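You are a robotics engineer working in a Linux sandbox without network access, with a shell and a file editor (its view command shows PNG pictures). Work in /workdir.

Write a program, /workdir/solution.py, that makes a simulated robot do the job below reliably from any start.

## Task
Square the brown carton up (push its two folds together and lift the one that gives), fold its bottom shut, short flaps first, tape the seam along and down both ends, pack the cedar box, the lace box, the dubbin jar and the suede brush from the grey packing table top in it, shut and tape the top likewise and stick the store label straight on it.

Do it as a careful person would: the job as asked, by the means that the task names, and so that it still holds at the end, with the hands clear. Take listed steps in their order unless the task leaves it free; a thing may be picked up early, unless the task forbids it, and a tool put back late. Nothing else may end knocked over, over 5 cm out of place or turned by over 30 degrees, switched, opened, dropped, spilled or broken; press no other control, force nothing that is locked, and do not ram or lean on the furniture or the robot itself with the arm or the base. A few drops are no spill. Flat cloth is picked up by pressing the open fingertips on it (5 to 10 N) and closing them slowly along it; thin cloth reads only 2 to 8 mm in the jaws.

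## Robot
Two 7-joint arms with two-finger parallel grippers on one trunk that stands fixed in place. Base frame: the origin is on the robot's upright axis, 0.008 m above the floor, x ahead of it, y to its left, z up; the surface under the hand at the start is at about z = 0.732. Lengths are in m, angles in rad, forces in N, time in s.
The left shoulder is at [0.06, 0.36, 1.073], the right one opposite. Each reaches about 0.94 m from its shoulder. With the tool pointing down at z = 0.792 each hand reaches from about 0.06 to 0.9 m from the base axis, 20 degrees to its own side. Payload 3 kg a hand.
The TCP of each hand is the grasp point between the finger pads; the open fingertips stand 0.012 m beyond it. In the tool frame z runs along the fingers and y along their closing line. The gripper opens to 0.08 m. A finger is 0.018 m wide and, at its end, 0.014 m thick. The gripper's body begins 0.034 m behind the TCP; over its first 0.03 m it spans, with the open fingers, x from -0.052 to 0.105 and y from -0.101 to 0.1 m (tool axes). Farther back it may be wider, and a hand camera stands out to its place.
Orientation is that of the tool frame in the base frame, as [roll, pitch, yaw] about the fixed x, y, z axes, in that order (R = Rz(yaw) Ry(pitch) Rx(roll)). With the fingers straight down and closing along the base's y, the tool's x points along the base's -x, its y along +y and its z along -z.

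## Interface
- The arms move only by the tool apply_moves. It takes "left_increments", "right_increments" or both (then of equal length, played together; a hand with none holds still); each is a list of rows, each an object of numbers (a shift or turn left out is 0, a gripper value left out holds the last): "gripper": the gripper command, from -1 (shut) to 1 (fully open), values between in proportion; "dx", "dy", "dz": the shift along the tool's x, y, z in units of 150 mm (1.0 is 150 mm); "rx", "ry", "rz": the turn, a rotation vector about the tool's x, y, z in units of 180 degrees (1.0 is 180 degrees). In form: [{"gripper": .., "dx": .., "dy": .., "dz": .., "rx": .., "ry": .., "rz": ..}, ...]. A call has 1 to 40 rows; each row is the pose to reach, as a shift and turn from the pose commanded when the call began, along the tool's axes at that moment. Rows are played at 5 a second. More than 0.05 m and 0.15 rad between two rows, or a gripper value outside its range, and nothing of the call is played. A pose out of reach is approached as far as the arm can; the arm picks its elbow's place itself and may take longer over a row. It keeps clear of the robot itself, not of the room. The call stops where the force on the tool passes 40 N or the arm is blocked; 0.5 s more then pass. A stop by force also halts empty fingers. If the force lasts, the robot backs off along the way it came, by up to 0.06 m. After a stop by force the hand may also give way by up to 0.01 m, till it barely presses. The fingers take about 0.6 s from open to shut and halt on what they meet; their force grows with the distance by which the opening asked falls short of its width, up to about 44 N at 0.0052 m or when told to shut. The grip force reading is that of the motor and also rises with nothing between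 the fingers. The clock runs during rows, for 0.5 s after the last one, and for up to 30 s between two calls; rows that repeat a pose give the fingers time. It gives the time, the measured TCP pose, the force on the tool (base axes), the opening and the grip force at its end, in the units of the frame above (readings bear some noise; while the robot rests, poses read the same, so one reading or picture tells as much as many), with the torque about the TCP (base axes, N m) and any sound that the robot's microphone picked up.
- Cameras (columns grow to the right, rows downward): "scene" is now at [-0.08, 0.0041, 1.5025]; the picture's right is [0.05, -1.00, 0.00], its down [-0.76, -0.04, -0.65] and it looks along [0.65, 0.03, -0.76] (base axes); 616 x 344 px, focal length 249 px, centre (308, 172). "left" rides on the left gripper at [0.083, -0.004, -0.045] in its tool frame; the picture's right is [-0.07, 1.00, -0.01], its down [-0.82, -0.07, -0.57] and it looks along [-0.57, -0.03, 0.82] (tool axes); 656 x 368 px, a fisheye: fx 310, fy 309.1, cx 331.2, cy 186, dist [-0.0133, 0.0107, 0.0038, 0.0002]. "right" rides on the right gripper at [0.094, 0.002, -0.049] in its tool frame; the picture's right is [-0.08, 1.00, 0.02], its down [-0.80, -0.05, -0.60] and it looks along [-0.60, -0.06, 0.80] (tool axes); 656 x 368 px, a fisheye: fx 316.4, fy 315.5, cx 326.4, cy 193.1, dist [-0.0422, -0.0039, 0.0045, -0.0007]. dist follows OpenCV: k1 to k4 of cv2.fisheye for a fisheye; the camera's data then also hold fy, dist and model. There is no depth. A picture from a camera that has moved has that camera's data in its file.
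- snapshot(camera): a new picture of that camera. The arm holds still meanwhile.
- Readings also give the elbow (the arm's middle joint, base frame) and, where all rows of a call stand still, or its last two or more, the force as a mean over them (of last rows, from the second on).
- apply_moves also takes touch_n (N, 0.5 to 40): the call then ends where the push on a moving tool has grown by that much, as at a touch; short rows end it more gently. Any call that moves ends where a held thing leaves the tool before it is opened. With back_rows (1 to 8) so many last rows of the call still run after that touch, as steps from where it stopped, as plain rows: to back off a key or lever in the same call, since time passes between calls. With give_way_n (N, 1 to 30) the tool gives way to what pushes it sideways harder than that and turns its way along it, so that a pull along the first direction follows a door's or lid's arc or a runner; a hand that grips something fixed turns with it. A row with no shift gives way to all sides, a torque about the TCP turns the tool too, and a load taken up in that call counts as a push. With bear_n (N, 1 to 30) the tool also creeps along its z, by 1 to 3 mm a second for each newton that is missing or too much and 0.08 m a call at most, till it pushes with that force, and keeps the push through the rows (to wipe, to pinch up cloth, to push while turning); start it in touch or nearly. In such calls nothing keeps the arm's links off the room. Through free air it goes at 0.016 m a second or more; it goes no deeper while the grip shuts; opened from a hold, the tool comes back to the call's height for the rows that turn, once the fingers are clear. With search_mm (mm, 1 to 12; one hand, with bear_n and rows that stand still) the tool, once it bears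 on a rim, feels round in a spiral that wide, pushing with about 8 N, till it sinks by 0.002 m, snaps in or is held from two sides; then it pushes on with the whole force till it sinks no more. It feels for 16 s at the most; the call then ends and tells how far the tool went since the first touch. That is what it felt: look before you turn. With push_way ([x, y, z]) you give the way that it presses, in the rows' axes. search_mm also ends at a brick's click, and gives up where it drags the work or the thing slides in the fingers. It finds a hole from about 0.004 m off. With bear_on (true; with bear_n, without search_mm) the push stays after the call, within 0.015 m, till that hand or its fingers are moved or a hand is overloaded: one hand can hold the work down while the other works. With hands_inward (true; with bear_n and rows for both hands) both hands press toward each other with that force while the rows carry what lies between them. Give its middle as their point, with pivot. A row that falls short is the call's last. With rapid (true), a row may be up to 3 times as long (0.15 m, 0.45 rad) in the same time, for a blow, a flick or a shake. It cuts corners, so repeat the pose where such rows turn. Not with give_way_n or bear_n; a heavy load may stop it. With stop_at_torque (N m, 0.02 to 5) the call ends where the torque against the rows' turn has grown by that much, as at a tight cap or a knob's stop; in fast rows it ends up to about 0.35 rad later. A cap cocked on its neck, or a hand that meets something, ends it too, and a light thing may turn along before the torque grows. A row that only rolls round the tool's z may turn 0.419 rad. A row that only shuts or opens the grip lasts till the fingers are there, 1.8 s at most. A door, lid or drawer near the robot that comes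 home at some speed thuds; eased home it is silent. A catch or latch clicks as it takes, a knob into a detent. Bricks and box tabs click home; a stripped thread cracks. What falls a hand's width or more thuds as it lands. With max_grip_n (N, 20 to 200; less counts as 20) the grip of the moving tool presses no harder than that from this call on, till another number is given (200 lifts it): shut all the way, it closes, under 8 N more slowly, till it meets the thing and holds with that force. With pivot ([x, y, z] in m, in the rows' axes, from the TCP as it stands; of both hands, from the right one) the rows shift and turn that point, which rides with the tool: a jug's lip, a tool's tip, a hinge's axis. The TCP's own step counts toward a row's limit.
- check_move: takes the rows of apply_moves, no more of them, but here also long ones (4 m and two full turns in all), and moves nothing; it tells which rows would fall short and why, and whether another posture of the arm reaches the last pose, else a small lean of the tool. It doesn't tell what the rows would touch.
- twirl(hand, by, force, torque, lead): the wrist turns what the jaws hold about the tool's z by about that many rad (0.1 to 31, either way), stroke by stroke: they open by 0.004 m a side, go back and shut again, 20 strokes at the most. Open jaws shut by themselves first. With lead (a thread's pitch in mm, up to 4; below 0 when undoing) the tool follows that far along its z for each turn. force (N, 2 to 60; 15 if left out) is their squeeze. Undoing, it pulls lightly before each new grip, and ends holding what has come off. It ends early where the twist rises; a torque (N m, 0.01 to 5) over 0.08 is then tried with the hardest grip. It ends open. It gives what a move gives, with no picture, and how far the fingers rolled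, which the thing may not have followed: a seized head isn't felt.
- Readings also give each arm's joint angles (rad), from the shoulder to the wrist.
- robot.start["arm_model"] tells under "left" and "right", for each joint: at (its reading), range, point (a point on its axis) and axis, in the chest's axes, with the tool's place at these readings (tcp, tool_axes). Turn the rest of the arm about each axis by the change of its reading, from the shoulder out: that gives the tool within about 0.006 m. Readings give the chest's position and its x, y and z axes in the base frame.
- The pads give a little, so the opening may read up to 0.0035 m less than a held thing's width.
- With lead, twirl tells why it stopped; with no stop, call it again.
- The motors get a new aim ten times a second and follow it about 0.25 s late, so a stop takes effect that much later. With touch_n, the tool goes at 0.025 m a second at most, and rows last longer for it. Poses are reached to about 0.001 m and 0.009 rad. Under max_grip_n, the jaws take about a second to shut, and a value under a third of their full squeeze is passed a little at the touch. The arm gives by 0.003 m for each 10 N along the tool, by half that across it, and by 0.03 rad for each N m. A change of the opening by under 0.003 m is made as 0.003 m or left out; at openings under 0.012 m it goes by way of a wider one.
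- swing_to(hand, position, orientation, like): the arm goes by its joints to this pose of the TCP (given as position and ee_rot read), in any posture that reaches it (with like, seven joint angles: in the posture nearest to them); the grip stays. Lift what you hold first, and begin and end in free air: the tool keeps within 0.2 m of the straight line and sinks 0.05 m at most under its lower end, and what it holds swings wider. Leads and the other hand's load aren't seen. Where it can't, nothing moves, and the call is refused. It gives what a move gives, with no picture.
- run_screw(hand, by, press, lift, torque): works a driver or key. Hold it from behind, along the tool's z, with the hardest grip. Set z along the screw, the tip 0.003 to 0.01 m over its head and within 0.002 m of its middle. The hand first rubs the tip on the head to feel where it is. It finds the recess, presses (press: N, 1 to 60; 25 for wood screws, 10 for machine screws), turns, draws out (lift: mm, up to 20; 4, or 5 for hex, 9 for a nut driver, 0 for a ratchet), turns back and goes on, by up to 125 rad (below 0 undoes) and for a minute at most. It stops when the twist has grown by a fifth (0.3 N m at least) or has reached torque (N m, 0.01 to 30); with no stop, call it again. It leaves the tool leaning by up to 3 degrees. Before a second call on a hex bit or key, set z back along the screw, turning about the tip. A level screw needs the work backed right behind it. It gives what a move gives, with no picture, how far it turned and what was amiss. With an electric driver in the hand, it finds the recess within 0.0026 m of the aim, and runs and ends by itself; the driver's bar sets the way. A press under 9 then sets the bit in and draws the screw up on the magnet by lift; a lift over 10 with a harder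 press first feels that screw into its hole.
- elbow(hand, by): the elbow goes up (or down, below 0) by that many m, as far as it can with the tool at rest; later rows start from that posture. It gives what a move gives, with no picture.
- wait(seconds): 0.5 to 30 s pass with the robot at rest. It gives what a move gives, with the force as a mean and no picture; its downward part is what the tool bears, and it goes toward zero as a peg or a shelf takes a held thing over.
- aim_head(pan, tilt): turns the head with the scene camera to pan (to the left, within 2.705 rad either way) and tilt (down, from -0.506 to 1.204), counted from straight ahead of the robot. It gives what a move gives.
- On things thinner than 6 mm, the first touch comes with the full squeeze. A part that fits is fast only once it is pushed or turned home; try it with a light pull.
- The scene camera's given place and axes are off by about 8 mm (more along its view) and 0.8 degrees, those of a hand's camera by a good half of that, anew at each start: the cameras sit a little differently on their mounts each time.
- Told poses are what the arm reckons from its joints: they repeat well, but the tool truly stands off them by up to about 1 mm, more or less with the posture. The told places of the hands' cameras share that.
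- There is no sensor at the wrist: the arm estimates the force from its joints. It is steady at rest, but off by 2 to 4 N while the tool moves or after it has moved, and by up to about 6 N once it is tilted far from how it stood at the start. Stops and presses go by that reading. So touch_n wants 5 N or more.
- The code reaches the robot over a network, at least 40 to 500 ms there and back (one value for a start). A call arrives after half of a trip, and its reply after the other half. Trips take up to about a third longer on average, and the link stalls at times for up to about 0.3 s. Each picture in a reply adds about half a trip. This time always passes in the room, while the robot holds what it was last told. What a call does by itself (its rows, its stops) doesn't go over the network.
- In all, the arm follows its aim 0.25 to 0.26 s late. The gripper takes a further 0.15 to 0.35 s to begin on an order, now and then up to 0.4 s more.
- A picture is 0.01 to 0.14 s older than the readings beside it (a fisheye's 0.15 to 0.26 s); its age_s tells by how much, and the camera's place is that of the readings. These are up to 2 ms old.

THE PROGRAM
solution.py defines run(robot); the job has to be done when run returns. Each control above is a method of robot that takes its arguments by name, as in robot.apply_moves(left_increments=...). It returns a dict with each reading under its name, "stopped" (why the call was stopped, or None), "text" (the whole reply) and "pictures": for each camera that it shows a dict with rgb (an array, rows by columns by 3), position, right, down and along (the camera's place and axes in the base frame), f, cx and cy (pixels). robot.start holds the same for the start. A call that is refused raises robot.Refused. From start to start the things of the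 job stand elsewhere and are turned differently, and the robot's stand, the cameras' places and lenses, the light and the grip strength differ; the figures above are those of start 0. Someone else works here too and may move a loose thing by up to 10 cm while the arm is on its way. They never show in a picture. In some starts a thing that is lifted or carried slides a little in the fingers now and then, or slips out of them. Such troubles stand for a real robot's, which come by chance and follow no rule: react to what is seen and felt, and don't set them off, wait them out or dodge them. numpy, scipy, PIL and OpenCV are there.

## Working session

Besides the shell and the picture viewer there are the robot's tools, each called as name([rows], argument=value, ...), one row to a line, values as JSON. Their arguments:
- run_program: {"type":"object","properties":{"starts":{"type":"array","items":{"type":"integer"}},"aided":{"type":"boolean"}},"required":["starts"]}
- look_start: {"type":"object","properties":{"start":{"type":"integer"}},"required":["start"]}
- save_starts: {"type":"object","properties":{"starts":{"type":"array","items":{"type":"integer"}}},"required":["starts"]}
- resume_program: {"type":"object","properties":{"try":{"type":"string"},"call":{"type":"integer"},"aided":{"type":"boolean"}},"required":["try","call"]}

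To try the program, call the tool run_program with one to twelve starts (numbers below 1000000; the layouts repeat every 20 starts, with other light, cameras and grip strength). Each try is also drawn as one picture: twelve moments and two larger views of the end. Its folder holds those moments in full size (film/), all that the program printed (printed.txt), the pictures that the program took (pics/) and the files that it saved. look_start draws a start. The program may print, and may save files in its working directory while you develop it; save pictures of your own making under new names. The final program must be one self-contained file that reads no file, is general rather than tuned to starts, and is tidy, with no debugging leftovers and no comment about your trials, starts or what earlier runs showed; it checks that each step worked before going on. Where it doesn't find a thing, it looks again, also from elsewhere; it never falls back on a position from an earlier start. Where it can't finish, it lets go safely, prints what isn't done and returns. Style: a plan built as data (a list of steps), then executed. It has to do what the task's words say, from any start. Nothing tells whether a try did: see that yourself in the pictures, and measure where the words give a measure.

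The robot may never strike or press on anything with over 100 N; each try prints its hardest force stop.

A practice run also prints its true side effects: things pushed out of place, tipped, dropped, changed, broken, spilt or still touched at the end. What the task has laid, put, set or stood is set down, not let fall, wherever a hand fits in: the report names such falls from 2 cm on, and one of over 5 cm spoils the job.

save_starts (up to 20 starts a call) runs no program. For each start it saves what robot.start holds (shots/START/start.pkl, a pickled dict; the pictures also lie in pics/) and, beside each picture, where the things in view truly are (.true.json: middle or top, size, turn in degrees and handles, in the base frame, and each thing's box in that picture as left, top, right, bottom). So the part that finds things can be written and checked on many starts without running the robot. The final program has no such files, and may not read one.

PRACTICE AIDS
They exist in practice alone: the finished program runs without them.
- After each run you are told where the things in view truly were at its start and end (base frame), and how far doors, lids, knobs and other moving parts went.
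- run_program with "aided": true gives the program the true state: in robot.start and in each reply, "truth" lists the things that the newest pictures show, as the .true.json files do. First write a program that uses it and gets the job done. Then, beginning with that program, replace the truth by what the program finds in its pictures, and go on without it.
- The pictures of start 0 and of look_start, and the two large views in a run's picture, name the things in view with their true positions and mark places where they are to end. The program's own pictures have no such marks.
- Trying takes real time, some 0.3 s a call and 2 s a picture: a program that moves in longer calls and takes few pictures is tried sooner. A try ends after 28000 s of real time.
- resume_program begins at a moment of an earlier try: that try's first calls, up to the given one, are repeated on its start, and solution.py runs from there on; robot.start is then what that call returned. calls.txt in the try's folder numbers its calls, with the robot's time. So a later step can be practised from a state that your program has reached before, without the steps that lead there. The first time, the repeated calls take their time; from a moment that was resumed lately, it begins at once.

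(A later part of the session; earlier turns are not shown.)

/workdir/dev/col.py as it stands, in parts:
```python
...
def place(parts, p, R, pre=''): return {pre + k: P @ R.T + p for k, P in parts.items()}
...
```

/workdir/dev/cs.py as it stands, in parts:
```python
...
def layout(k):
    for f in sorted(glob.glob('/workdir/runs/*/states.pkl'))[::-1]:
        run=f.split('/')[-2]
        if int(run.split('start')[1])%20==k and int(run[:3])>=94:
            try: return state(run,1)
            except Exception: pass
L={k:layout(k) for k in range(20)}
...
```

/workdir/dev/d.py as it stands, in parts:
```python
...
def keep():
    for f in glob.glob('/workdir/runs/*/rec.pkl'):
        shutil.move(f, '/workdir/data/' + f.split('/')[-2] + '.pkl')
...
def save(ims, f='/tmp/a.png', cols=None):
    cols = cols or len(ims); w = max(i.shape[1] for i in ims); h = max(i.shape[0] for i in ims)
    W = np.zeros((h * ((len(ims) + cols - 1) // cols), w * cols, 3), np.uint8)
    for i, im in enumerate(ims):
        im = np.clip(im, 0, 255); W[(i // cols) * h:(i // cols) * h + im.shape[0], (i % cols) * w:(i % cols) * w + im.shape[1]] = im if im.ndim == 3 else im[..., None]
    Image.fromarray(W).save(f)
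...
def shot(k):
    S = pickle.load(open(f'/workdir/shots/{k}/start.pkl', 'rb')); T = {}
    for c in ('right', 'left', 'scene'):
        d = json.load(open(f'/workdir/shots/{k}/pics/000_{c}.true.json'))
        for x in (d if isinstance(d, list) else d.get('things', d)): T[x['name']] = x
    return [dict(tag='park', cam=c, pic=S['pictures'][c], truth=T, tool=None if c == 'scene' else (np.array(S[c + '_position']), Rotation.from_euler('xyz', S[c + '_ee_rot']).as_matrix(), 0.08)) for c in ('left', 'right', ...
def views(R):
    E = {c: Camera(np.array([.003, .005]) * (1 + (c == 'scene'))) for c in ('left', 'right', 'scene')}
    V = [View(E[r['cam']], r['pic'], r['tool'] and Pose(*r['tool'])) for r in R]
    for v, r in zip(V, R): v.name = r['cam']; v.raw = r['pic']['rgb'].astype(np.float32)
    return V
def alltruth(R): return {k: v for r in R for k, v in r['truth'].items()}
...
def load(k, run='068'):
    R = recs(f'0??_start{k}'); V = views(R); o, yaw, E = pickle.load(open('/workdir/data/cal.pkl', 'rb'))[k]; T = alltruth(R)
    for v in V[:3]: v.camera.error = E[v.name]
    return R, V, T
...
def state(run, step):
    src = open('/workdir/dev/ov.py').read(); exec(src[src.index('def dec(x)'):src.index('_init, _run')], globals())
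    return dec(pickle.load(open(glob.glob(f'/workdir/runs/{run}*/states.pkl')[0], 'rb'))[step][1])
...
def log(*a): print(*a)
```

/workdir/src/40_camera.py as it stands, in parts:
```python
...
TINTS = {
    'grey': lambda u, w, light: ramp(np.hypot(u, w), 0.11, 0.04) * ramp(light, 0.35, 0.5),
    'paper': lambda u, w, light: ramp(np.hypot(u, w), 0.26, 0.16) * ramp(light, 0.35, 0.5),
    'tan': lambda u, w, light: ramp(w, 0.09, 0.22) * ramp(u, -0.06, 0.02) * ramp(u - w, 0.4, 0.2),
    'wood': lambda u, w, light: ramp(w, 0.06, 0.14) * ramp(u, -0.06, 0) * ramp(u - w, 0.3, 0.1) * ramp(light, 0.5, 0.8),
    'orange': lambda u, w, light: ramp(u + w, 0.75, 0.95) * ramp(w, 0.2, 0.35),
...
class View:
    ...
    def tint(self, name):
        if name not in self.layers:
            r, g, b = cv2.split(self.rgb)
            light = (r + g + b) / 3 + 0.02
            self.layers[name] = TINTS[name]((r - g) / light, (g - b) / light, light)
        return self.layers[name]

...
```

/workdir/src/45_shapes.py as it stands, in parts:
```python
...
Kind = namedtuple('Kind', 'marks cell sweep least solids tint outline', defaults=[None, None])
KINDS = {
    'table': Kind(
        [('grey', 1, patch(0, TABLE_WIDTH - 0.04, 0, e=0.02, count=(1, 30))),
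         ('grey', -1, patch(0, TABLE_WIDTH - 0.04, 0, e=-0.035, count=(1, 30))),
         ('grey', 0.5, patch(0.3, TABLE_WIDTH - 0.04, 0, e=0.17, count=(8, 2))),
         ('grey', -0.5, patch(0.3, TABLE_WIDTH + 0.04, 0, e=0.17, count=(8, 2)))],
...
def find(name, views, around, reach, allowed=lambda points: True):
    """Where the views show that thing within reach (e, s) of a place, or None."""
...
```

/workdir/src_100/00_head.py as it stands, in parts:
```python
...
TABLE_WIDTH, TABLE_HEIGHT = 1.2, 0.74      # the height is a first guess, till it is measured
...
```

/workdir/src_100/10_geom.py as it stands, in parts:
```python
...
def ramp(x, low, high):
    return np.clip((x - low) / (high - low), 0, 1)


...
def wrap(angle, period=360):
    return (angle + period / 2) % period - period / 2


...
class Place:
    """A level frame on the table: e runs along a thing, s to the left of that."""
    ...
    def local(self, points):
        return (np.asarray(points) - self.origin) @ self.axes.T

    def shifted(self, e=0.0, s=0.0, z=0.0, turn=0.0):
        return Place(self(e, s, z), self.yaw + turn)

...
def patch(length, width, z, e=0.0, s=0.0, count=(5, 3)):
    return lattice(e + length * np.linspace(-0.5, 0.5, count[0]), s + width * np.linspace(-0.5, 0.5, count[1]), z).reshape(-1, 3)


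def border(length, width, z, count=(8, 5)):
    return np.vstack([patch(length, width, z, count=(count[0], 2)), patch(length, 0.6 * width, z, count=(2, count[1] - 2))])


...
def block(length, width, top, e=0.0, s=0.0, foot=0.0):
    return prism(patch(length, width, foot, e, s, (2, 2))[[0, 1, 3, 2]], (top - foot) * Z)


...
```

View /tmp/a.png

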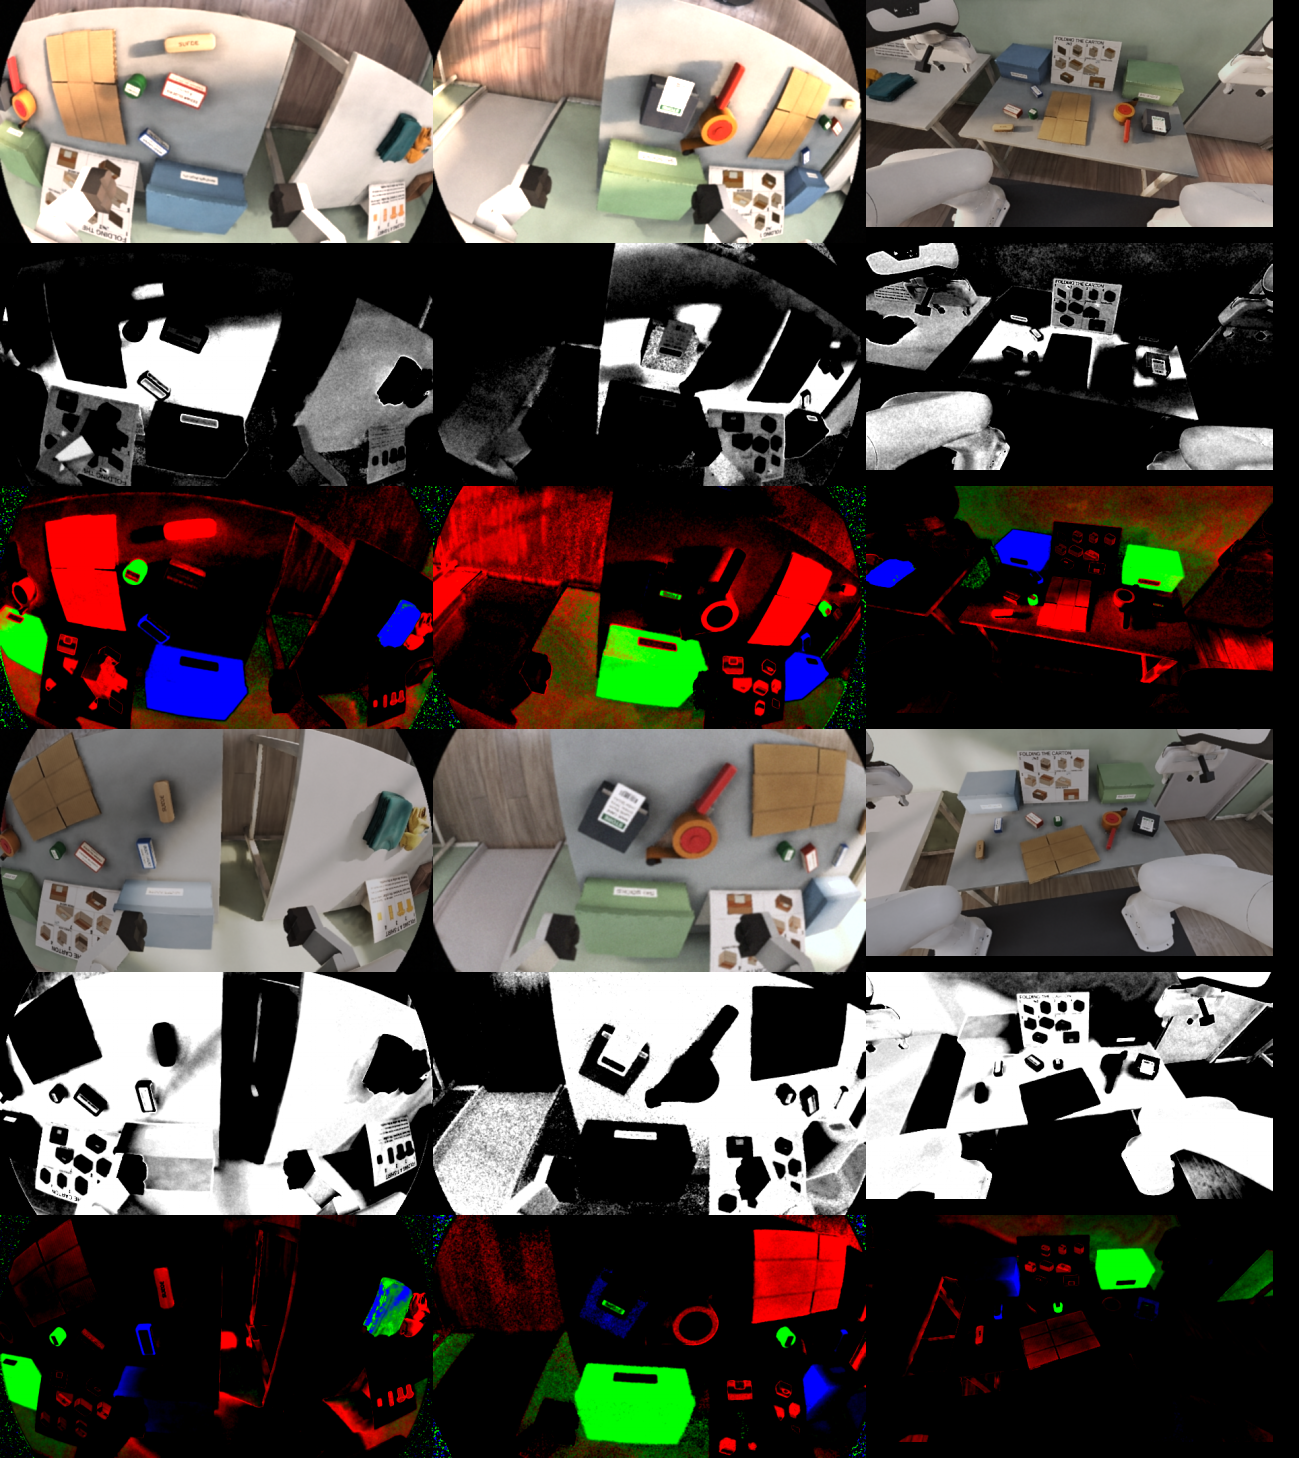

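```bash
cd /workdir && sed -i 's/and int(run\[:3\])>=94:/and 94<=int(run[:3])<=110:/' dev/cs.py && cat > /tmp/t.py <<'E'
__name__='x'
exec(open('/workdir/dev/cs.py').read())
for k in range(20):
    T=L[k]['things']; t=T['table']; s=f'{k:2d} table {t.origin[:2].round(3)} {t.yaw:6.1f}'
    for n in ('blue store box','green store box','leaflet'):
        p=T[n]; d=p.origin-t.origin; s+=f' | {d@t.e:.3f} {d@t.s:6.3f} {wrap(p.yaw-t.yaw):5.1f}'
    print(s)
print(list(shot(1000)[0]['truth']))
E
python3 /tmp/t.py; cat src/10_geom.py | sed -n 1,180p | grep -n "^def \|^class " | tr '\n' ';'; ls data | wc -l; ls data | cut -c1-3 | uniq -c | tr '\n' ' '
```

```text
 0 table [0.328 0.064]   -4.8 | 0.588  0.424  -3.4 | 0.552 -0.412  -4.3 | 0.492  0.019   0.3
 1 table [0.407 0.087]    3.1 | 0.606  0.424  -6.9 | 0.576 -0.412  -0.9 | 0.531 -0.017   0.7
 2 table [ 0.248 -0.049]  -10.0 | 0.588  0.442   6.0 | 0.576 -0.388   0.0 | 0.419  0.036  -6.9
 3 table [0.367 0.116]   13.0 | 0.600  0.424   2.6 | 0.564 -0.412  -6.9 | 0.537 -0.000   0.4
 4 table [0.353 0.024]   -6.1 | 0.606  0.412   6.0 | 0.558 -0.411 -11.2 | 0.500 -0.004  -0.6
 5 table [ 0.329 -0.103]   -9.4 | 0.612  0.400   0.8 | 0.552 -0.424   9.4 | 0.526 -0.016  -1.2
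 6 table [0.408 0.079]    5.7 | 0.599  0.406 -14.7 | 0.576 -0.418   0.0 | 0.481 -0.012  -8.4
 7 table [ 0.424 -0.024]    1.8 | 0.606  0.394  -6.1 | 0.558 -0.424   6.0 | 0.454  0.004 -14.8
 8 table [0.368 0.088]   -0.8 | 0.588  0.412   0.8 | 0.564 -0.424  -2.6 | 0.510 -0.007   3.7
 9 table [ 0.264 -0.096]   -0.8 | 0.594  0.430   0.0 | 0.588 -0.400  -3.4 | 0.527  0.043  -3.8
10 table [ 0.44 -0.08]    1.8 | 0.594  0.424   3.4 | 0.570 -0.406  -4.3 | 0.493 -0.014  -2.5
11 table [0.288 0.072]   -0.8 | 0.606  0.394  -0.9 | 0.576 -0.424   0.8 | 0.504 -0.046   8.5
12 table [ 0.496 -0.016]   11.6 | 0.582  0.436  -0.9 | 0.582 -0.412  -0.9 | 0.511  0.037   1.2
13 table [0.296 0.047]    7.0 | 0.612  0.418   2.6 | 0.581 -0.424   0.8 | 0.504  0.003   8.9
14 table [ 0.336 -0.104]   -2.2 | 0.606  0.418   0.8 | 0.546 -0.424   0.8 | 0.532  0.020   3.4
15 table [0.362 0.057]  -12.0 | 0.594  0.430   2.6 | 0.570 -0.412   2.6 | 0.510  0.033   3.2
16 table [ 0.372 -0.003]   13.0 | 0.605  0.416  12.9 | 0.576 -0.430  -2.6 | 0.474 -0.013  -4.7
17 table [0.296 0.047]   10.3 | 0.582  0.424   9.4 | 0.576 -0.412   4.3 | 0.413  0.014   0.2
18 table [0.36 0.19]   14.3 | 0.600  0.424   2.6 | 0.582 -0.406   0.8 | 0.512  0.028  -6.9
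19 table [ 0.299 -0.031]  -13.3 | 0.612  0.406   2.6 | 0.570 -0.423   6.0 | 0.514 -0.013  12.4
['brown carton', 'cedar box', 'brown carton inside', 'lace box', 'dubbin jar', 'suede brush', 'store label', 'brown carton left top flap', 'brown carton front top flap', 'brown carton left bottom flap', 'brown carton front bottom flap', 'red tape gun', 'brown carton back bottom flap', 'brown carton back top flap', 'brown carton left wall', 'brown carton back wall']
3:def sin(degrees):;7:def cos(degrees):;11:def ramp(x, low, high):;15:def unit(v):;20:def heading(v):;24:def wrap(angle, period=360):;28:def rot(axis, degrees):;32:def pointing(fingers, camera):;39:def leaning(toward, degrees, camera):;44:def upright(camera_heading):;48:class Pose(namedtuple('Pose', 'p R width', defaults=[None])):;61:class Place:;100:def lattice(e, s, z=0.0):;104:def patch(length, width, z, e=0.0, s=0.0, count=(5, 3)):;108:def border(length, width, z, count=(8, 5)):;112:def ring(radius, z, e=0.0, s=0.0, count=16):;117:def prism(base, rise):;122:def block(length, width, top, e=0.0, s=0.0, foot=0.0):;126:def drum(radius, top, e=0.0, s=0.0, foot=0.0):;130:def corners_of(solids):;135:def hull(coordinates):;140:def planes_of(solid):;144:def edge_samples(solids, spacing):;158:def wireframe(solids):;163:def first_hit(solids, eye, points):;174:def clearance(points, solids):;124
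      1 060       1 061       2 066      10 068       1 069       1 070       1 071       1 072       1 073       1 074      10 075       1 076       1 077       1 078       4 079       1 080       1 081       1 082       6 083       8 084       1 085       1 086       8 087       8 088       1 089       1 090       1 091       1 092       1 093       8 094       1 095      12 096       1 097       1 098       1 099      12 100       8 111       1 cal       2 wor 
```

```bash
cd /workdir && sed -n '/^def ramp/,/^$/p;/^def lattice/,/^def prism/p' src/10_geom.py; sed -n 1,60p src/50_layout.py
```

```text
def ramp(x, low, high):
    return np.clip((x - low) / (high - low), 0, 1)

def lattice(e, s, z=0.0):
    return np.stack(np.broadcast_arrays(np.reshape(e, (-1, 1)), np.reshape(s, (1, -1)), z), -1).astype(float)


def patch(length, width, z, e=0.0, s=0.0, count=(5, 3)):
    return lattice(e + length * np.linspace(-0.5, 0.5, count[0]), s + width * np.linspace(-0.5, 0.5, count[1]), z).reshape(-1, 3)


def border(length, width, z, count=(8, 5)):
    return np.vstack([patch(length, width, z, count=(count[0], 2)), patch(length, 0.6 * width, z, count=(2, count[1] - 2))])


def ring(radius, z, e=0.0, s=0.0, count=16):
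    angles = np.arange(count) * 360 / count
    return np.column_stack([e + radius * cos(angles), s + radius * sin(angles), np.full(count, z)])


def prism(base, rise):
# ---------------------------------------------------------------- making room

SHOULDER = {hand: np.array([0.06, 0.36 * SIDE[hand], 1.073]) for hand in HANDS}
ARM_FOLDED, ARM_STRETCHED = 0.22, 0.712      # from the shoulder to the wrist
CROSSWISE = -90                               # turn of the lying and of the newly stood carton from the work place


def slack(hand, points, directions):
    """How much an arm has to spare, folding or stretching, with its TCP at the points and its fingers along the directions."""
    arm = points - 0.207 * directions - SHOULDER[hand]
    axial = (arm * directions).sum(-1)
    length = np.hypot(axial, np.sqrt((arm ** 2).sum(-1) - axial ** 2) - 0.088)
    return np.min(np.minimum(length - ARM_FOLDED, ARM_STRETCHED - length))


def within_reach(hand, pose):
    """A pose in free air, shifted toward the shoulder or away from it as far as the arm needs."""
    inward = unit((SHOULDER[hand] - pose.p) * [1, 1, 0])
    shifts = sorted(np.arange(-0.3, 0.3, 0.005), key=abs)
    return max((pose.moved(shift * inward) for shift in shifts), key=lambda pose: min(slack(hand, pose.p, pose.R[:, 2]), 0.01))


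def slack_at(place, poses):
    """The least slack of {hand: poses} that are given about the origin and carried out at that place."""
    return min(slack(hand, place.world([pose.p for pose in path]), np.array([pose.R[:, 2] for pose in path]) @ place.axes)
               for hand, path in poses.items())


def ease(hand, pose, solids):
    """The least margin that a pose leaves: to the solids, to the arm's reach and to the stops of the wrist."""
    twist = np.degrees(tip_and_twist(hand, pose.R)[2])
    from_middle = abs(twist - heading(pose.p - SHOULDER[hand]) - 180 + 45 * SIDE[hand])
    from_stop = min(160 - from_middle, abs(wrap(twist - WRIST_STOP[hand])))
    return min(clearance(pose.world(hand_points(pose.width)), solids), slack(hand, pose.p, pose.R[:, 2]), from_stop / 1000)


def underside(*clouds):
    """Of many points, the lowest over each small square of the table."""
    points = np.vstack(clouds)
    points = points[np.argsort(points[:, 2])]
    return points[np.unique(np.rint(points[:, :2] / 0.015), axis=0, return_index=True)[1]]


def swept(poses):
    return [pose.world(hand_points(pose.width or 0)) for path in poses.values() for pose in path]


def on_table(table, points):
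    """How far points lie inside the table's front and side edges."""
    local = table.local(points)
    return np.minimum(local[..., 0], TABLE_WIDTH / 2 - np.abs(local[..., 1]))


def lack(margin, wanted):
    return (np.maximum(wanted - np.asarray(margin), 0) / 0.01) ** 2


def lying_place(work):
    """Where the squared carton is laid down, far enough out for the right hand to get in front of it."""
    return work.shifted(0.02, turn=CROSSWISE)
```

```bash
cd /workdir && cat > dev/mk.py <<'E'
"""collect the survey views of all full runs into one small file"""
exec(open('/workdir/dev/d.py').read())
keep(); out={}
for f in sorted(glob.glob('/workdir/data/*_start*.pkl')):
    run=f.split('/')[-1][:-4]
    if int(run[:3])<83: continue
    try:
        S=state(run,1); R=pickle.load(open(f,'rb'))[:7]
        if R[0]['call']!=2: continue
        out[run]=dict(R=R,err={c:x.error for c,x in S['cameras'].items()},things={n:p.values for n,p in S['things'].items()},carton=S['carton'].place.values)
    except Exception as e: pass
pickle.dump(out,open('/workdir/data/surveys.pk','wb')); print(len(out), list(out)[::6])
E
python3 dev/mk.py; cat > dev/sv.py <<'E'
"""recorded surveys"""
exec(open('/workdir/dev/d.py').read())
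SV=pickle.load(open('/workdir/data/surveys.pk','rb'))
def survey_views(run):
    d=SV[run]; R=[dict(r,pic=dict(r['pic'],rgb=cv2.imdecode(r['pic']['rgb'],1))) for r in d['R']]; V=views(R)
    for v in V: v.camera.error=d['err'][v.name]
    return V,alltruth(R)
def lay(run): return int(run.split('start')[1])%20
def ref(k,z):
    runs=[r for r in SV if lay(r)==k%20 and int(r[:3])<111]; out={}
    for n in SV[runs[0]]['things']:
        a=np.array([SV[r]['things'][n] for r in runs]); a[:,3]=a[0,3]+wrap(a[:,3]-a[0,3],180); m=np.median(a,0); out[n]=Place([*m[:2],z],m[3])
    c=SV[runs[0]]['carton']; out['flat carton']=Place([*c[:2],z],c[3])
    return out
E
cat > /tmp/t.py <<'E'
exec(open('/workdir/dev/sv.py').read())
ims=[]
for run in ('111_start1040','111_start1189','111_start1148'):
    V,T=survey_views(run)
    TINTS['edge']=lambda u,w,light: ramp(sum(ndimage.gaussian_gradient_magnitude(x,2) for x in (u,w,np.log(light))),0.008,0.03)
    ims+=[cv2.resize(v.tint('edge')*255,None,fx=.66,fy=.66,interpolation=cv2.INTER_AREA) for v in V[:3]]
save(ims,cols=3)
E
python3 /tmp/t.py
```

```text
68 ['083_start107', '084_start100', '084_start114', '087_start108', '088_start113', '094_start120', '094_start126', '096_start132', '096_start138', '100_start144', '100_start151', '111_start1176']Traceback (most recent call last):
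  File "/tmp/t.py", line 4, in <module>
    V,T=survey_views(run)
        ~~~~~~~~~~~~^^^^^
  File "<string>", line 5, in survey_views
KeyError: '111_start1189'
```

View /tmp/a.png

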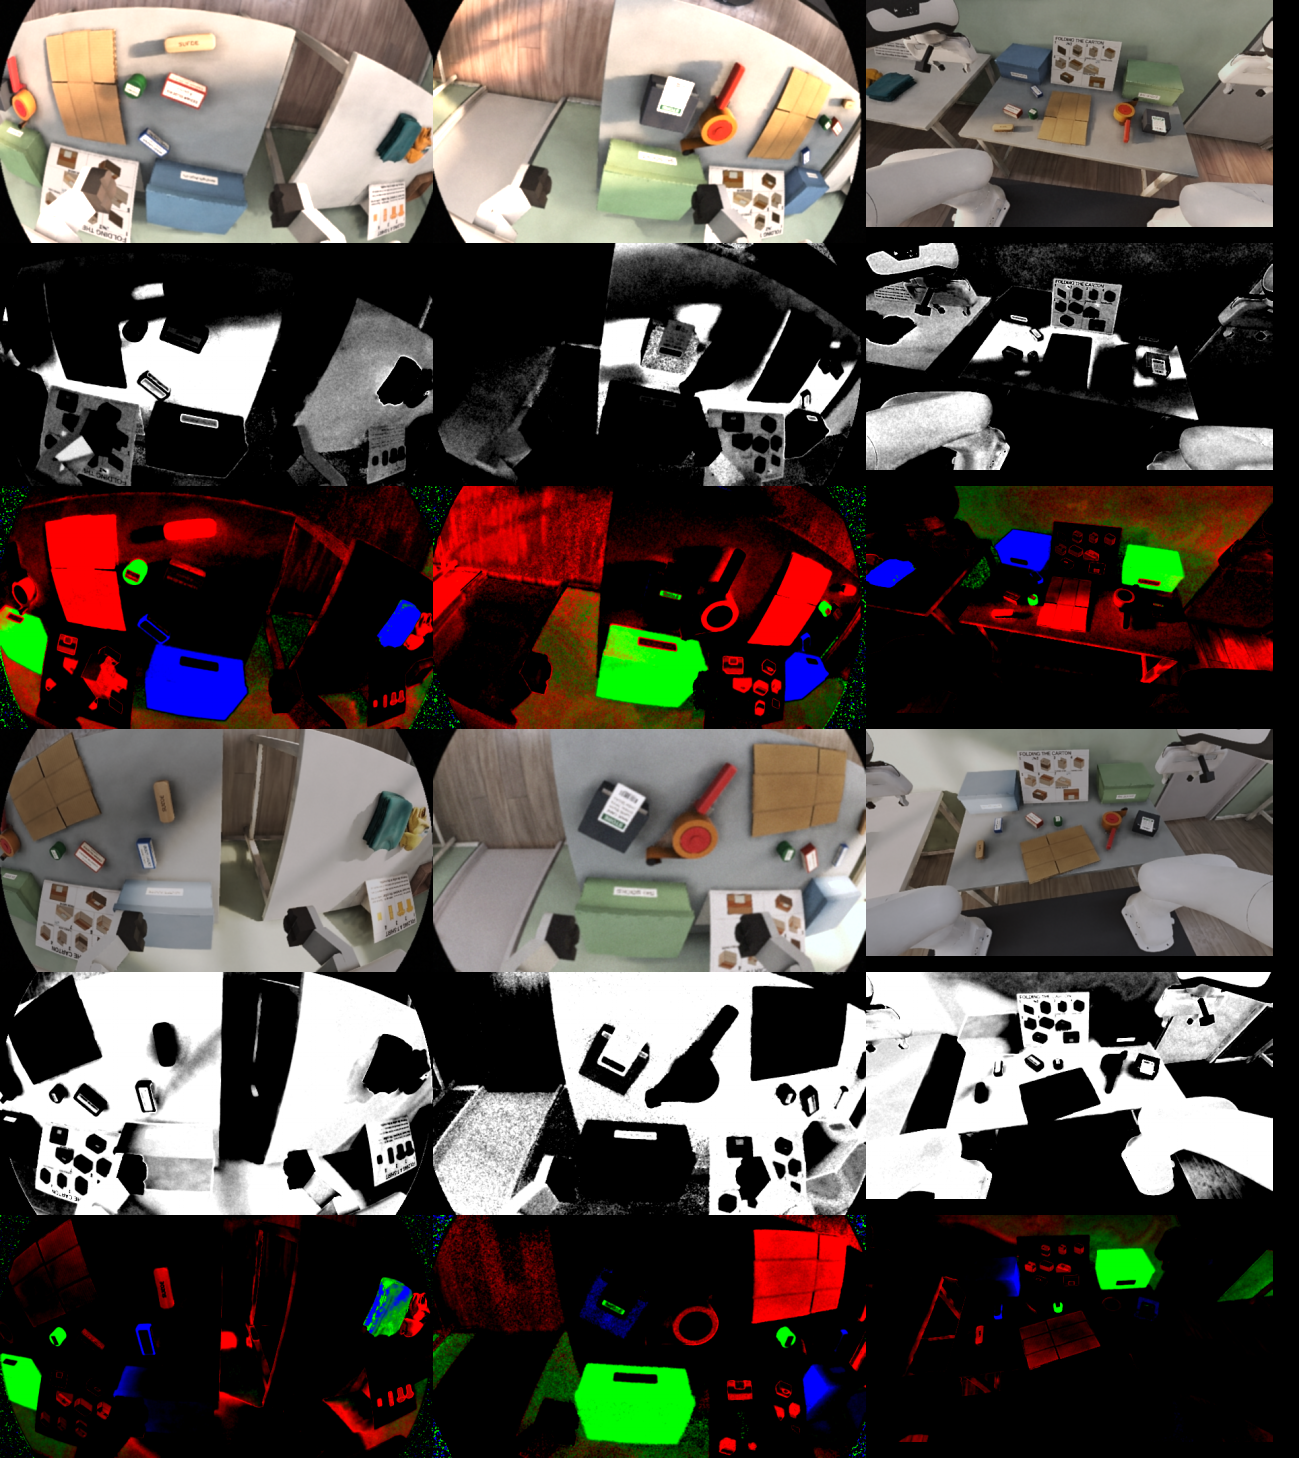

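```bash
cd /workdir && python3 - <<'E'
s=open('dev/mk.py').read()
s=s.replace("S=state(run,1); R=","S=state(run,1 if 1 in pickle.load(open(f'/workdir/runs/{run}/states.pkl','rb')) else 'end'); R=")
open('dev/mk.py','w').write(s)
E
python3 dev/mk.py; sed -i "s/'111_start1148'/'100_start147'/" /tmp/t.py; rm /tmp/a.png; python3 /tmp/t.py
```

```text
70 ['083_start107', '084_start100', '084_start114', '087_start108', '088_start113', '094_start120', '094_start126', '096_start132', '096_start138', '100_start144', '100_start150', '111_start1164']
```

View /tmp/a.png

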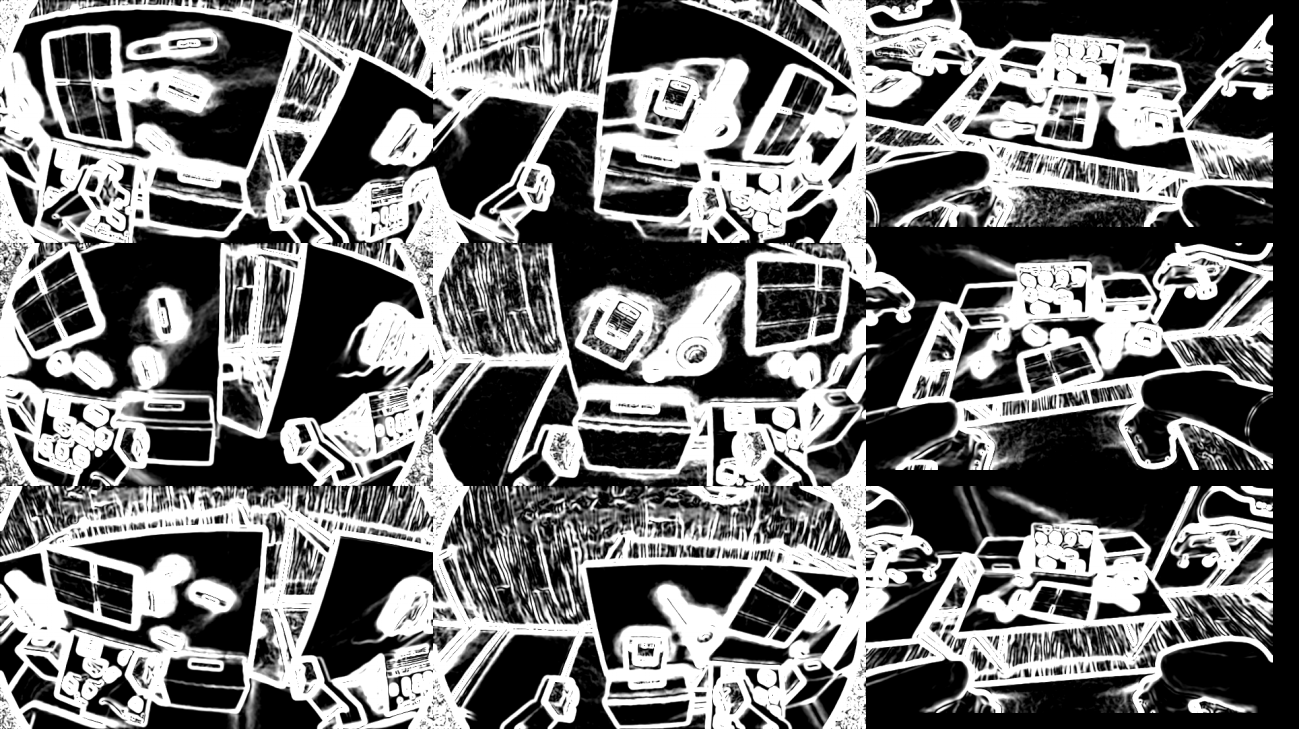

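```bash
cd /workdir && cat > dev/fx.py <<'E'
"""fixture finding over surveys (s) or saved starts (p)"""
exec(open('/workdir/dev/sv.py').read())
if os.environ.get('PATCH'): exec(open(os.environ['PATCH']).read())
def cases():
    if 's' in sys.argv[1]:
        for run in SV:
            V,T=survey_views(run); yield run,V[:3],ref(lay(run),SV[run]['carton'][2])
    if 'p' in sys.argv[1]:
        for k in range(1000,1200):
            R=shot(k); T=R[0]['truth']; z=(T.get('red tape gun') or T['cedar box'])['foot_top_z'][0]; yield str(k),views(R),ref(k,z)
import time; t0=time.time(); out={}
W=globals().get('WINDOWS',(('blue store box', 0.6, 0.4,(0.2,0.25)), ('green store box', 0.6, -0.4,(0.2,0.25)), ('leaflet', 0.47, 0,(0.2,0.25))))
for name,V,P in cases():
    t=P['table']
    for n,around,reach in [('table',Place((0.4,0,t.origin[2]),0),(0.25,0.4))]+[(n,t.shifted(e,s),r) for n,e,s,r in W]:
        if n[0] not in sys.argv[2]: continue
        KINDS[n]=KINDS[n]._replace(least=-9); p=find(n,V,around,reach)
        out.setdefault(n,[]).append((name,p.info[0],*(P[n].local(p.origin)[:2]*1000),wrap(p.yaw-P[n].yaw)) if p else (name,-9,999,999,0))
for n,o in out.items():
    a=np.array([x[1:] for x in o]); print(n,'score pct',np.percentile(a[:,0],[0,2,10,50]).round(2),'median off',np.median(a[:,1:],0).round(1),'p90',np.percentile(abs(a[:,1:]),90,axis=0).round(1))
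    bad=[x for x in o if np.hypot(x[2],x[3])>35 or abs(x[4])>(3 if n=='table' else 10)]
    print('   bad',len(bad),[(x[0][-4:],round(x[1],2),*np.round(x[2:]).astype(int).tolist()) for x in bad][:12])
print(time.time()-t0)
E
cat > /tmp/p1.py <<'E'
TINTS['edge']=lambda u,w,light: ramp(sum(ndimage.gaussian_gradient_magnitude(x,2) for x in (u,w,np.log(light))),0.008,0.04)
def brim(inset): return np.vstack([patch(0,TABLE_WIDTH-0.06,0,e=inset,count=(1,30)),patch(0.32,TABLE_WIDTH-2*inset,0,e=0.19,count=(12,2))])
KINDS['table']=Kind([('edge',1,brim(0)),('edge',-1,brim(0.025)),('paper',0.5,brim(0.025)),('paper',-0.3,brim(-0.03))],0.01,70,0.3,[])
def store_box_kind(tint):
    return Kind([(tint, 1, patch(0.21, 0.28, 0.138)), (tint, -1, patch(0.15, 0.37, 0.138, count=(5, 2))),
                 ('edge', 1, border(0.24,0.31,0.138,count=(6,9))), ('edge', -1, border(0.19,0.26,0.138,count=(6,9))),
                 ('edge', 0.5, patch(0, 0.28, 0, e=-0.115, count=(1, 8)))],
                0.008, 40, 0.12, [block(0.24, 0.31, 0.14)])
KINDS['blue store box']=store_box_kind('blue'); KINDS['green store box']=store_box_kind('green')
WINDOWS=(('blue store box', 0.6, 0.41,(0.1,0.1)), ('green store box', 0.58, -0.41,(0.1,0.1)), ('leaflet', 0.47, 0,(0.15,0.15)))
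E
(python3 dev/fx.py sp tbg > /tmp/o1 2>&1 &) ; PATCH=/tmp/p1.py python3 dev/fx.py sp tbg; cat /tmp/o1
```

```text
Traceback (most recent call last):
  File "/workdir/dev/fx.py", line 13, in <module>
    for name,V,P in cases():
                    ~~~~~^^
  File "/workdir/dev/fx.py", line 7, in cases
    V,T=survey_views(run); yield run,V[:3],ref(lay(run),SV[run]['carton'][2])
                                           ~~~^^^^^^^^^^^^^^^^^^^^^^^^^^^^^^^
  File "<string>", line 12, in ref
KeyError: 'blue store box'Traceback (most recent call last):
  File "/workdir/dev/fx.py", line 13, in <module>
    for name,V,P in cases():
                    ~~~~~^^
  File "/workdir/dev/fx.py", line 7, in cases
    V,T=survey_views(run); yield run,V[:3],ref(lay(run),SV[run]['carton'][2])
                                           ~~~^^^^^^^^^^^^^^^^^^^^^^^^^^^^^^^
  File "<string>", line 12, in ref
KeyError: 'blue store box'
```

```bash
cd /workdir && sed -i "s/and int(r\[:3\])<111\]/and int(r[:3])<111 and len(SV[r]['things'])>8]/" dev/sv.py; (python3 dev/fx.py sp tbg > /tmp/o1 2>&1 &) ; PATCH=/tmp/p1.py python3 dev/fx.py sp tbg; cat /tmp/o1
```

```text
table score pct [0.62 0.75 0.83 1.  ] median off [ 0.9 -3.7  0.7] p90 [15.9 12.9  2.4]
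   bad 11 [('1018', 0.76, -4, -5, 3), ('1038', 1.03, -9, -10, 3), ('1042', 0.83, 22, -6, 4), ('1049', 0.83, 36, 1, 2), ('1054', 1.16, -34, 18, -2), ('1117', 0.82, 8, 42, 0), ('1118', 0.64, -13, -20, 3), ('1170', 1.04, 35, 9, 0), ('1194', 0.96, -29, 23, -2), ('1196', 0.75, 5, -38, 2), ('1198', 0.86, -9, -10, 3)]
blue store box score pct [0.74 0.97 1.14 1.53] median off [-4.7  0.2  0.4] p90 [19.1 23.5  6.8]
   bad 29 [('1009', 1.01, -35, -15, -21), ('1011', 1.3, -28, -25, 12), ('1012', 1.3, -1, -36, 5), ('1013', 1.06, 7, -51, 3), ('1032', 1.24, -90, -22, 19), ('1036', 1.59, -9, -53, 3), ('1043', 1.14, 10, -80, 14), ('1046', 1.44, -2, 12, 11), ('1047', 1.28, -15, -40, 0), ('1052', 0.98, -5, -40, 3), ('1066', 0.97, -8, -44, -1), ('1067', 1.38, 57, -66, 21)]
green store box score pct [0.65 0.72 0.87 1.39] median off [-6.   0.4 -0.7] p90 [21.9 43.8  8.8]
   bad 48 [('1003', 0.74, -76, 15, -8), ('1010', 0.65, -18, 48, -2), ('1012', 0.73, -5, 77, 11), ('1013', 1.51, -19, 14, -20), ('1016', 0.87, 22, 58, 16), ('1018', 0.9, -106, 3, -3), ('1021', 1.02, -7, 14, -19), ('1023', 0.8, 32, -1, -12), ('1027', 0.79, 16, -83, 10), ('1032', 0.87, -115, 47, -10), ('1034', 0.89, -1, -38, 7), ('1047', 0.73, -55, -66, -7)]
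143.91659474372864
table score pct [0.61 0.9  0.98 1.17] median off [0.1 0.  0. ] p90 [18.6 15.9  2. ]
   bad 10 [('1040', 0.61, 185, -11, 3), ('1194', 0.91, -25, 16, -5), ('1038', 1.09, 8, -16, 3), ('1049', 0.99, 40, 8, 3), ('1058', 0.91, -8, -5, 3), ('1098', 1.0, -23, -17, 4), ('1143', 1.08, -27, -3, 3), ('1178', 1.07, 0, -12, 3), ('1194', 1.1, -41, 16, -1), ('1196', 0.9, -1, -36, 1)]
blue store box score pct [0.26 0.6  1.07 1.46] median off [ 0.3 -0.   0. ] p90 [ 9.2 18.4  4. ]
   bad 11 [('1189', 0.31, -162, -162, 3), ('1013', 0.75, 10, -78, 24), ('1020', 0.58, -9, -9, 22), ('1066', 0.69, 9, -41, 5), ('1088', 1.2, 4, -38, 6), ('1101', 1.32, 8, -23, 13), ('1141', 0.94, 0, -102, 3), ('1150', 1.07, 8, -109, 7), ('1161', 1.22, -2, -37, 4), ('1181', 0.67, 4, -35, -1), ('1189', 0.36, -150, -102, 11)]
green store box score pct [0.35 0.66 0.83 1.32] median off [0.  0.9 0. ] p90 [11.  24.3  3.7]
   bad 13 [('1032', 0.67, -7, 54, -1), ('1047', 0.76, -2, -111, 3), ('1052', 0.66, -25, 65, 10), ('1053', 0.9, -12, 52, 3), ('1070', 0.84, 7, 37, 2), ('1087', 0.68, 26, -32, 13), ('1096', 0.46, 3, 45, 2), ('1117', 1.36, 2, 39, -3), ('1132', 0.8, 6, 42, -3), ('1151', 1.18, -6, 42, -1), ('1172', 0.66, 11, 60, -4), ('1186', 0.87, 1, 36, -1)]
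67.77278208732605
```

```bash
cd /workdir && cat > /tmp/p2.py <<'E'
exec(open('/tmp/p1.py').read())
def store_box_kind(tint):
    return Kind([(tint, 1, patch(0.21, 0.28, 0.138)), (tint, -1, patch(0.15, 0.37, 0.138, count=(5, 2))),
                 (tint, 1, patch(0, 0.28, 0.012, e=-0.115, count=(1, 8))),
                 (tint, -1, patch(0, 0.28, 0, e=-0.135, count=(1, 8))),
                 ('edge', 0.6, border(0.24,0.31,0.138,count=(6,9))), ('edge', -0.6, border(0.19,0.26,0.138,count=(6,9)))],
                0.01, 40, 0.12, [block(0.24, 0.31, 0.14)])
KINDS['blue store box']=store_box_kind('blue'); KINDS['green store box']=store_box_kind('green')
WINDOWS=(('blue store box', 0.6, 0.41,(0.06,0.06)), ('green store box', 0.57, -0.41,(0.06,0.06)), ('leaflet', 0.47, 0,(0.15,0.15)))
E
(PATCH=/tmp/p1.py python3 dev/fx.py s tbg > /tmp/o1 2>&1; PATCH=/tmp/p2.py python3 dev/fx.py s bgl >> /tmp/o1 ) & PATCH=/tmp/p2.py python3 dev/fx.py p bgl; wait; cat /tmp/o1
```

```text
blue store box score pct [0.45 0.78 1.17 1.58] median off [ 0.3 -0.1 -0.2] p90 [10.3 19.7  3.9]
   bad 12 [('1012', 1.57, -2, -38, 3), ('1013', 0.83, 7, -55, 0), ('1020', 0.64, 4, 9, 18), ('1052', 0.86, -16, -44, 4), ('1066', 0.81, 4, -44, 3), ('1095', 1.23, -8, -36, -2), ('1101', 1.51, 6, -23, 12), ('1141', 0.87, 8, -67, 17), ('1161', 1.39, -7, -35, 6), ('1163', 1.45, 5, -38, 4), ('1181', 0.7, 2, -40, 0), ('1188', 1.47, -8, -35, 1)]
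green store box score pct [0.38 0.69 0.84 1.44] median off [-0.3  2.7  0. ] p90 [12.3 25.4  3.9]
   bad 15 [('1010', 0.67, -3, 37, -1), ('1012', 0.69, 2, 44, 4), ('1032', 0.74, -8, 59, 0), ('1034', 1.04, -6, -36, 1), ('1052', 0.73, -24, 78, 7), ('1073', 1.24, -2, 42, -3), ('1087', 0.75, 35, -77, 15), ('1117', 1.49, 1, 39, -3), ('1132', 0.85, 7, 44, -5), ('1134', 1.52, 49, -22, 1), ('1138', 0.84, -10, 34, 2), ('1151', 1.38, -4, 43, -2)]
leaflet score pct [-9.   -9.    1.03  1.33] median off [ 1.7 -1.3  0. ] p90 [15.6 10.6  1.5]
   bad 12 [('1022', -9, 999, 999, 0), ('1042', -9, 999, 999, 0), ('1049', -9, 999, 999, 0), ('1105', 1.25, -39, 7, -1), ('1125', -9, 999, 999, 0), ('1128', -9, 999, 999, 0), ('1134', -9, 999, 999, 0), ('1142', -9, 999, 999, 0), ('1145', -9, 999, 999, 0), ('1171', -9, 999, 999, 0), ('1182', -9, 999, 999, 0), ('1199', -9, 999, 999, 0)]
67.30319309234619
table score pct [0.91 0.97 1.   1.13] median off [ 1.6 -3.5  0.5] p90 [12.1 12.4  2.4]
   bad 0 []
blue store box score pct [0.85 1.06 1.52 1.83] median off [-8.5  2.2 -0.2] p90 [16.3  6.6  2.8]
   bad 0 []
green store box score pct [1.2  1.26 1.29 1.72] median off [-6.5 -3.1  0.1] p90 [12.2  6.7  2.2]
   bad 0 []
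44.99580383300781
blue store box score pct [0.39 0.61 1.33 2.01] median off [-2.7  1.7  0.1] p90 [6.2 4.9 2.2]
   bad 0 []
green store box score pct [1.24 1.35 1.45 1.94] median off [-2.  -2.5  0.4] p90 [5.3 6.6 2.2]
   bad 0 []
leaflet score pct [0.9  0.95 1.21 1.42] median off [-0.  0. -0.] p90 [1.8 1.9 0.3]
   bad 0 []
29.834448099136353
```

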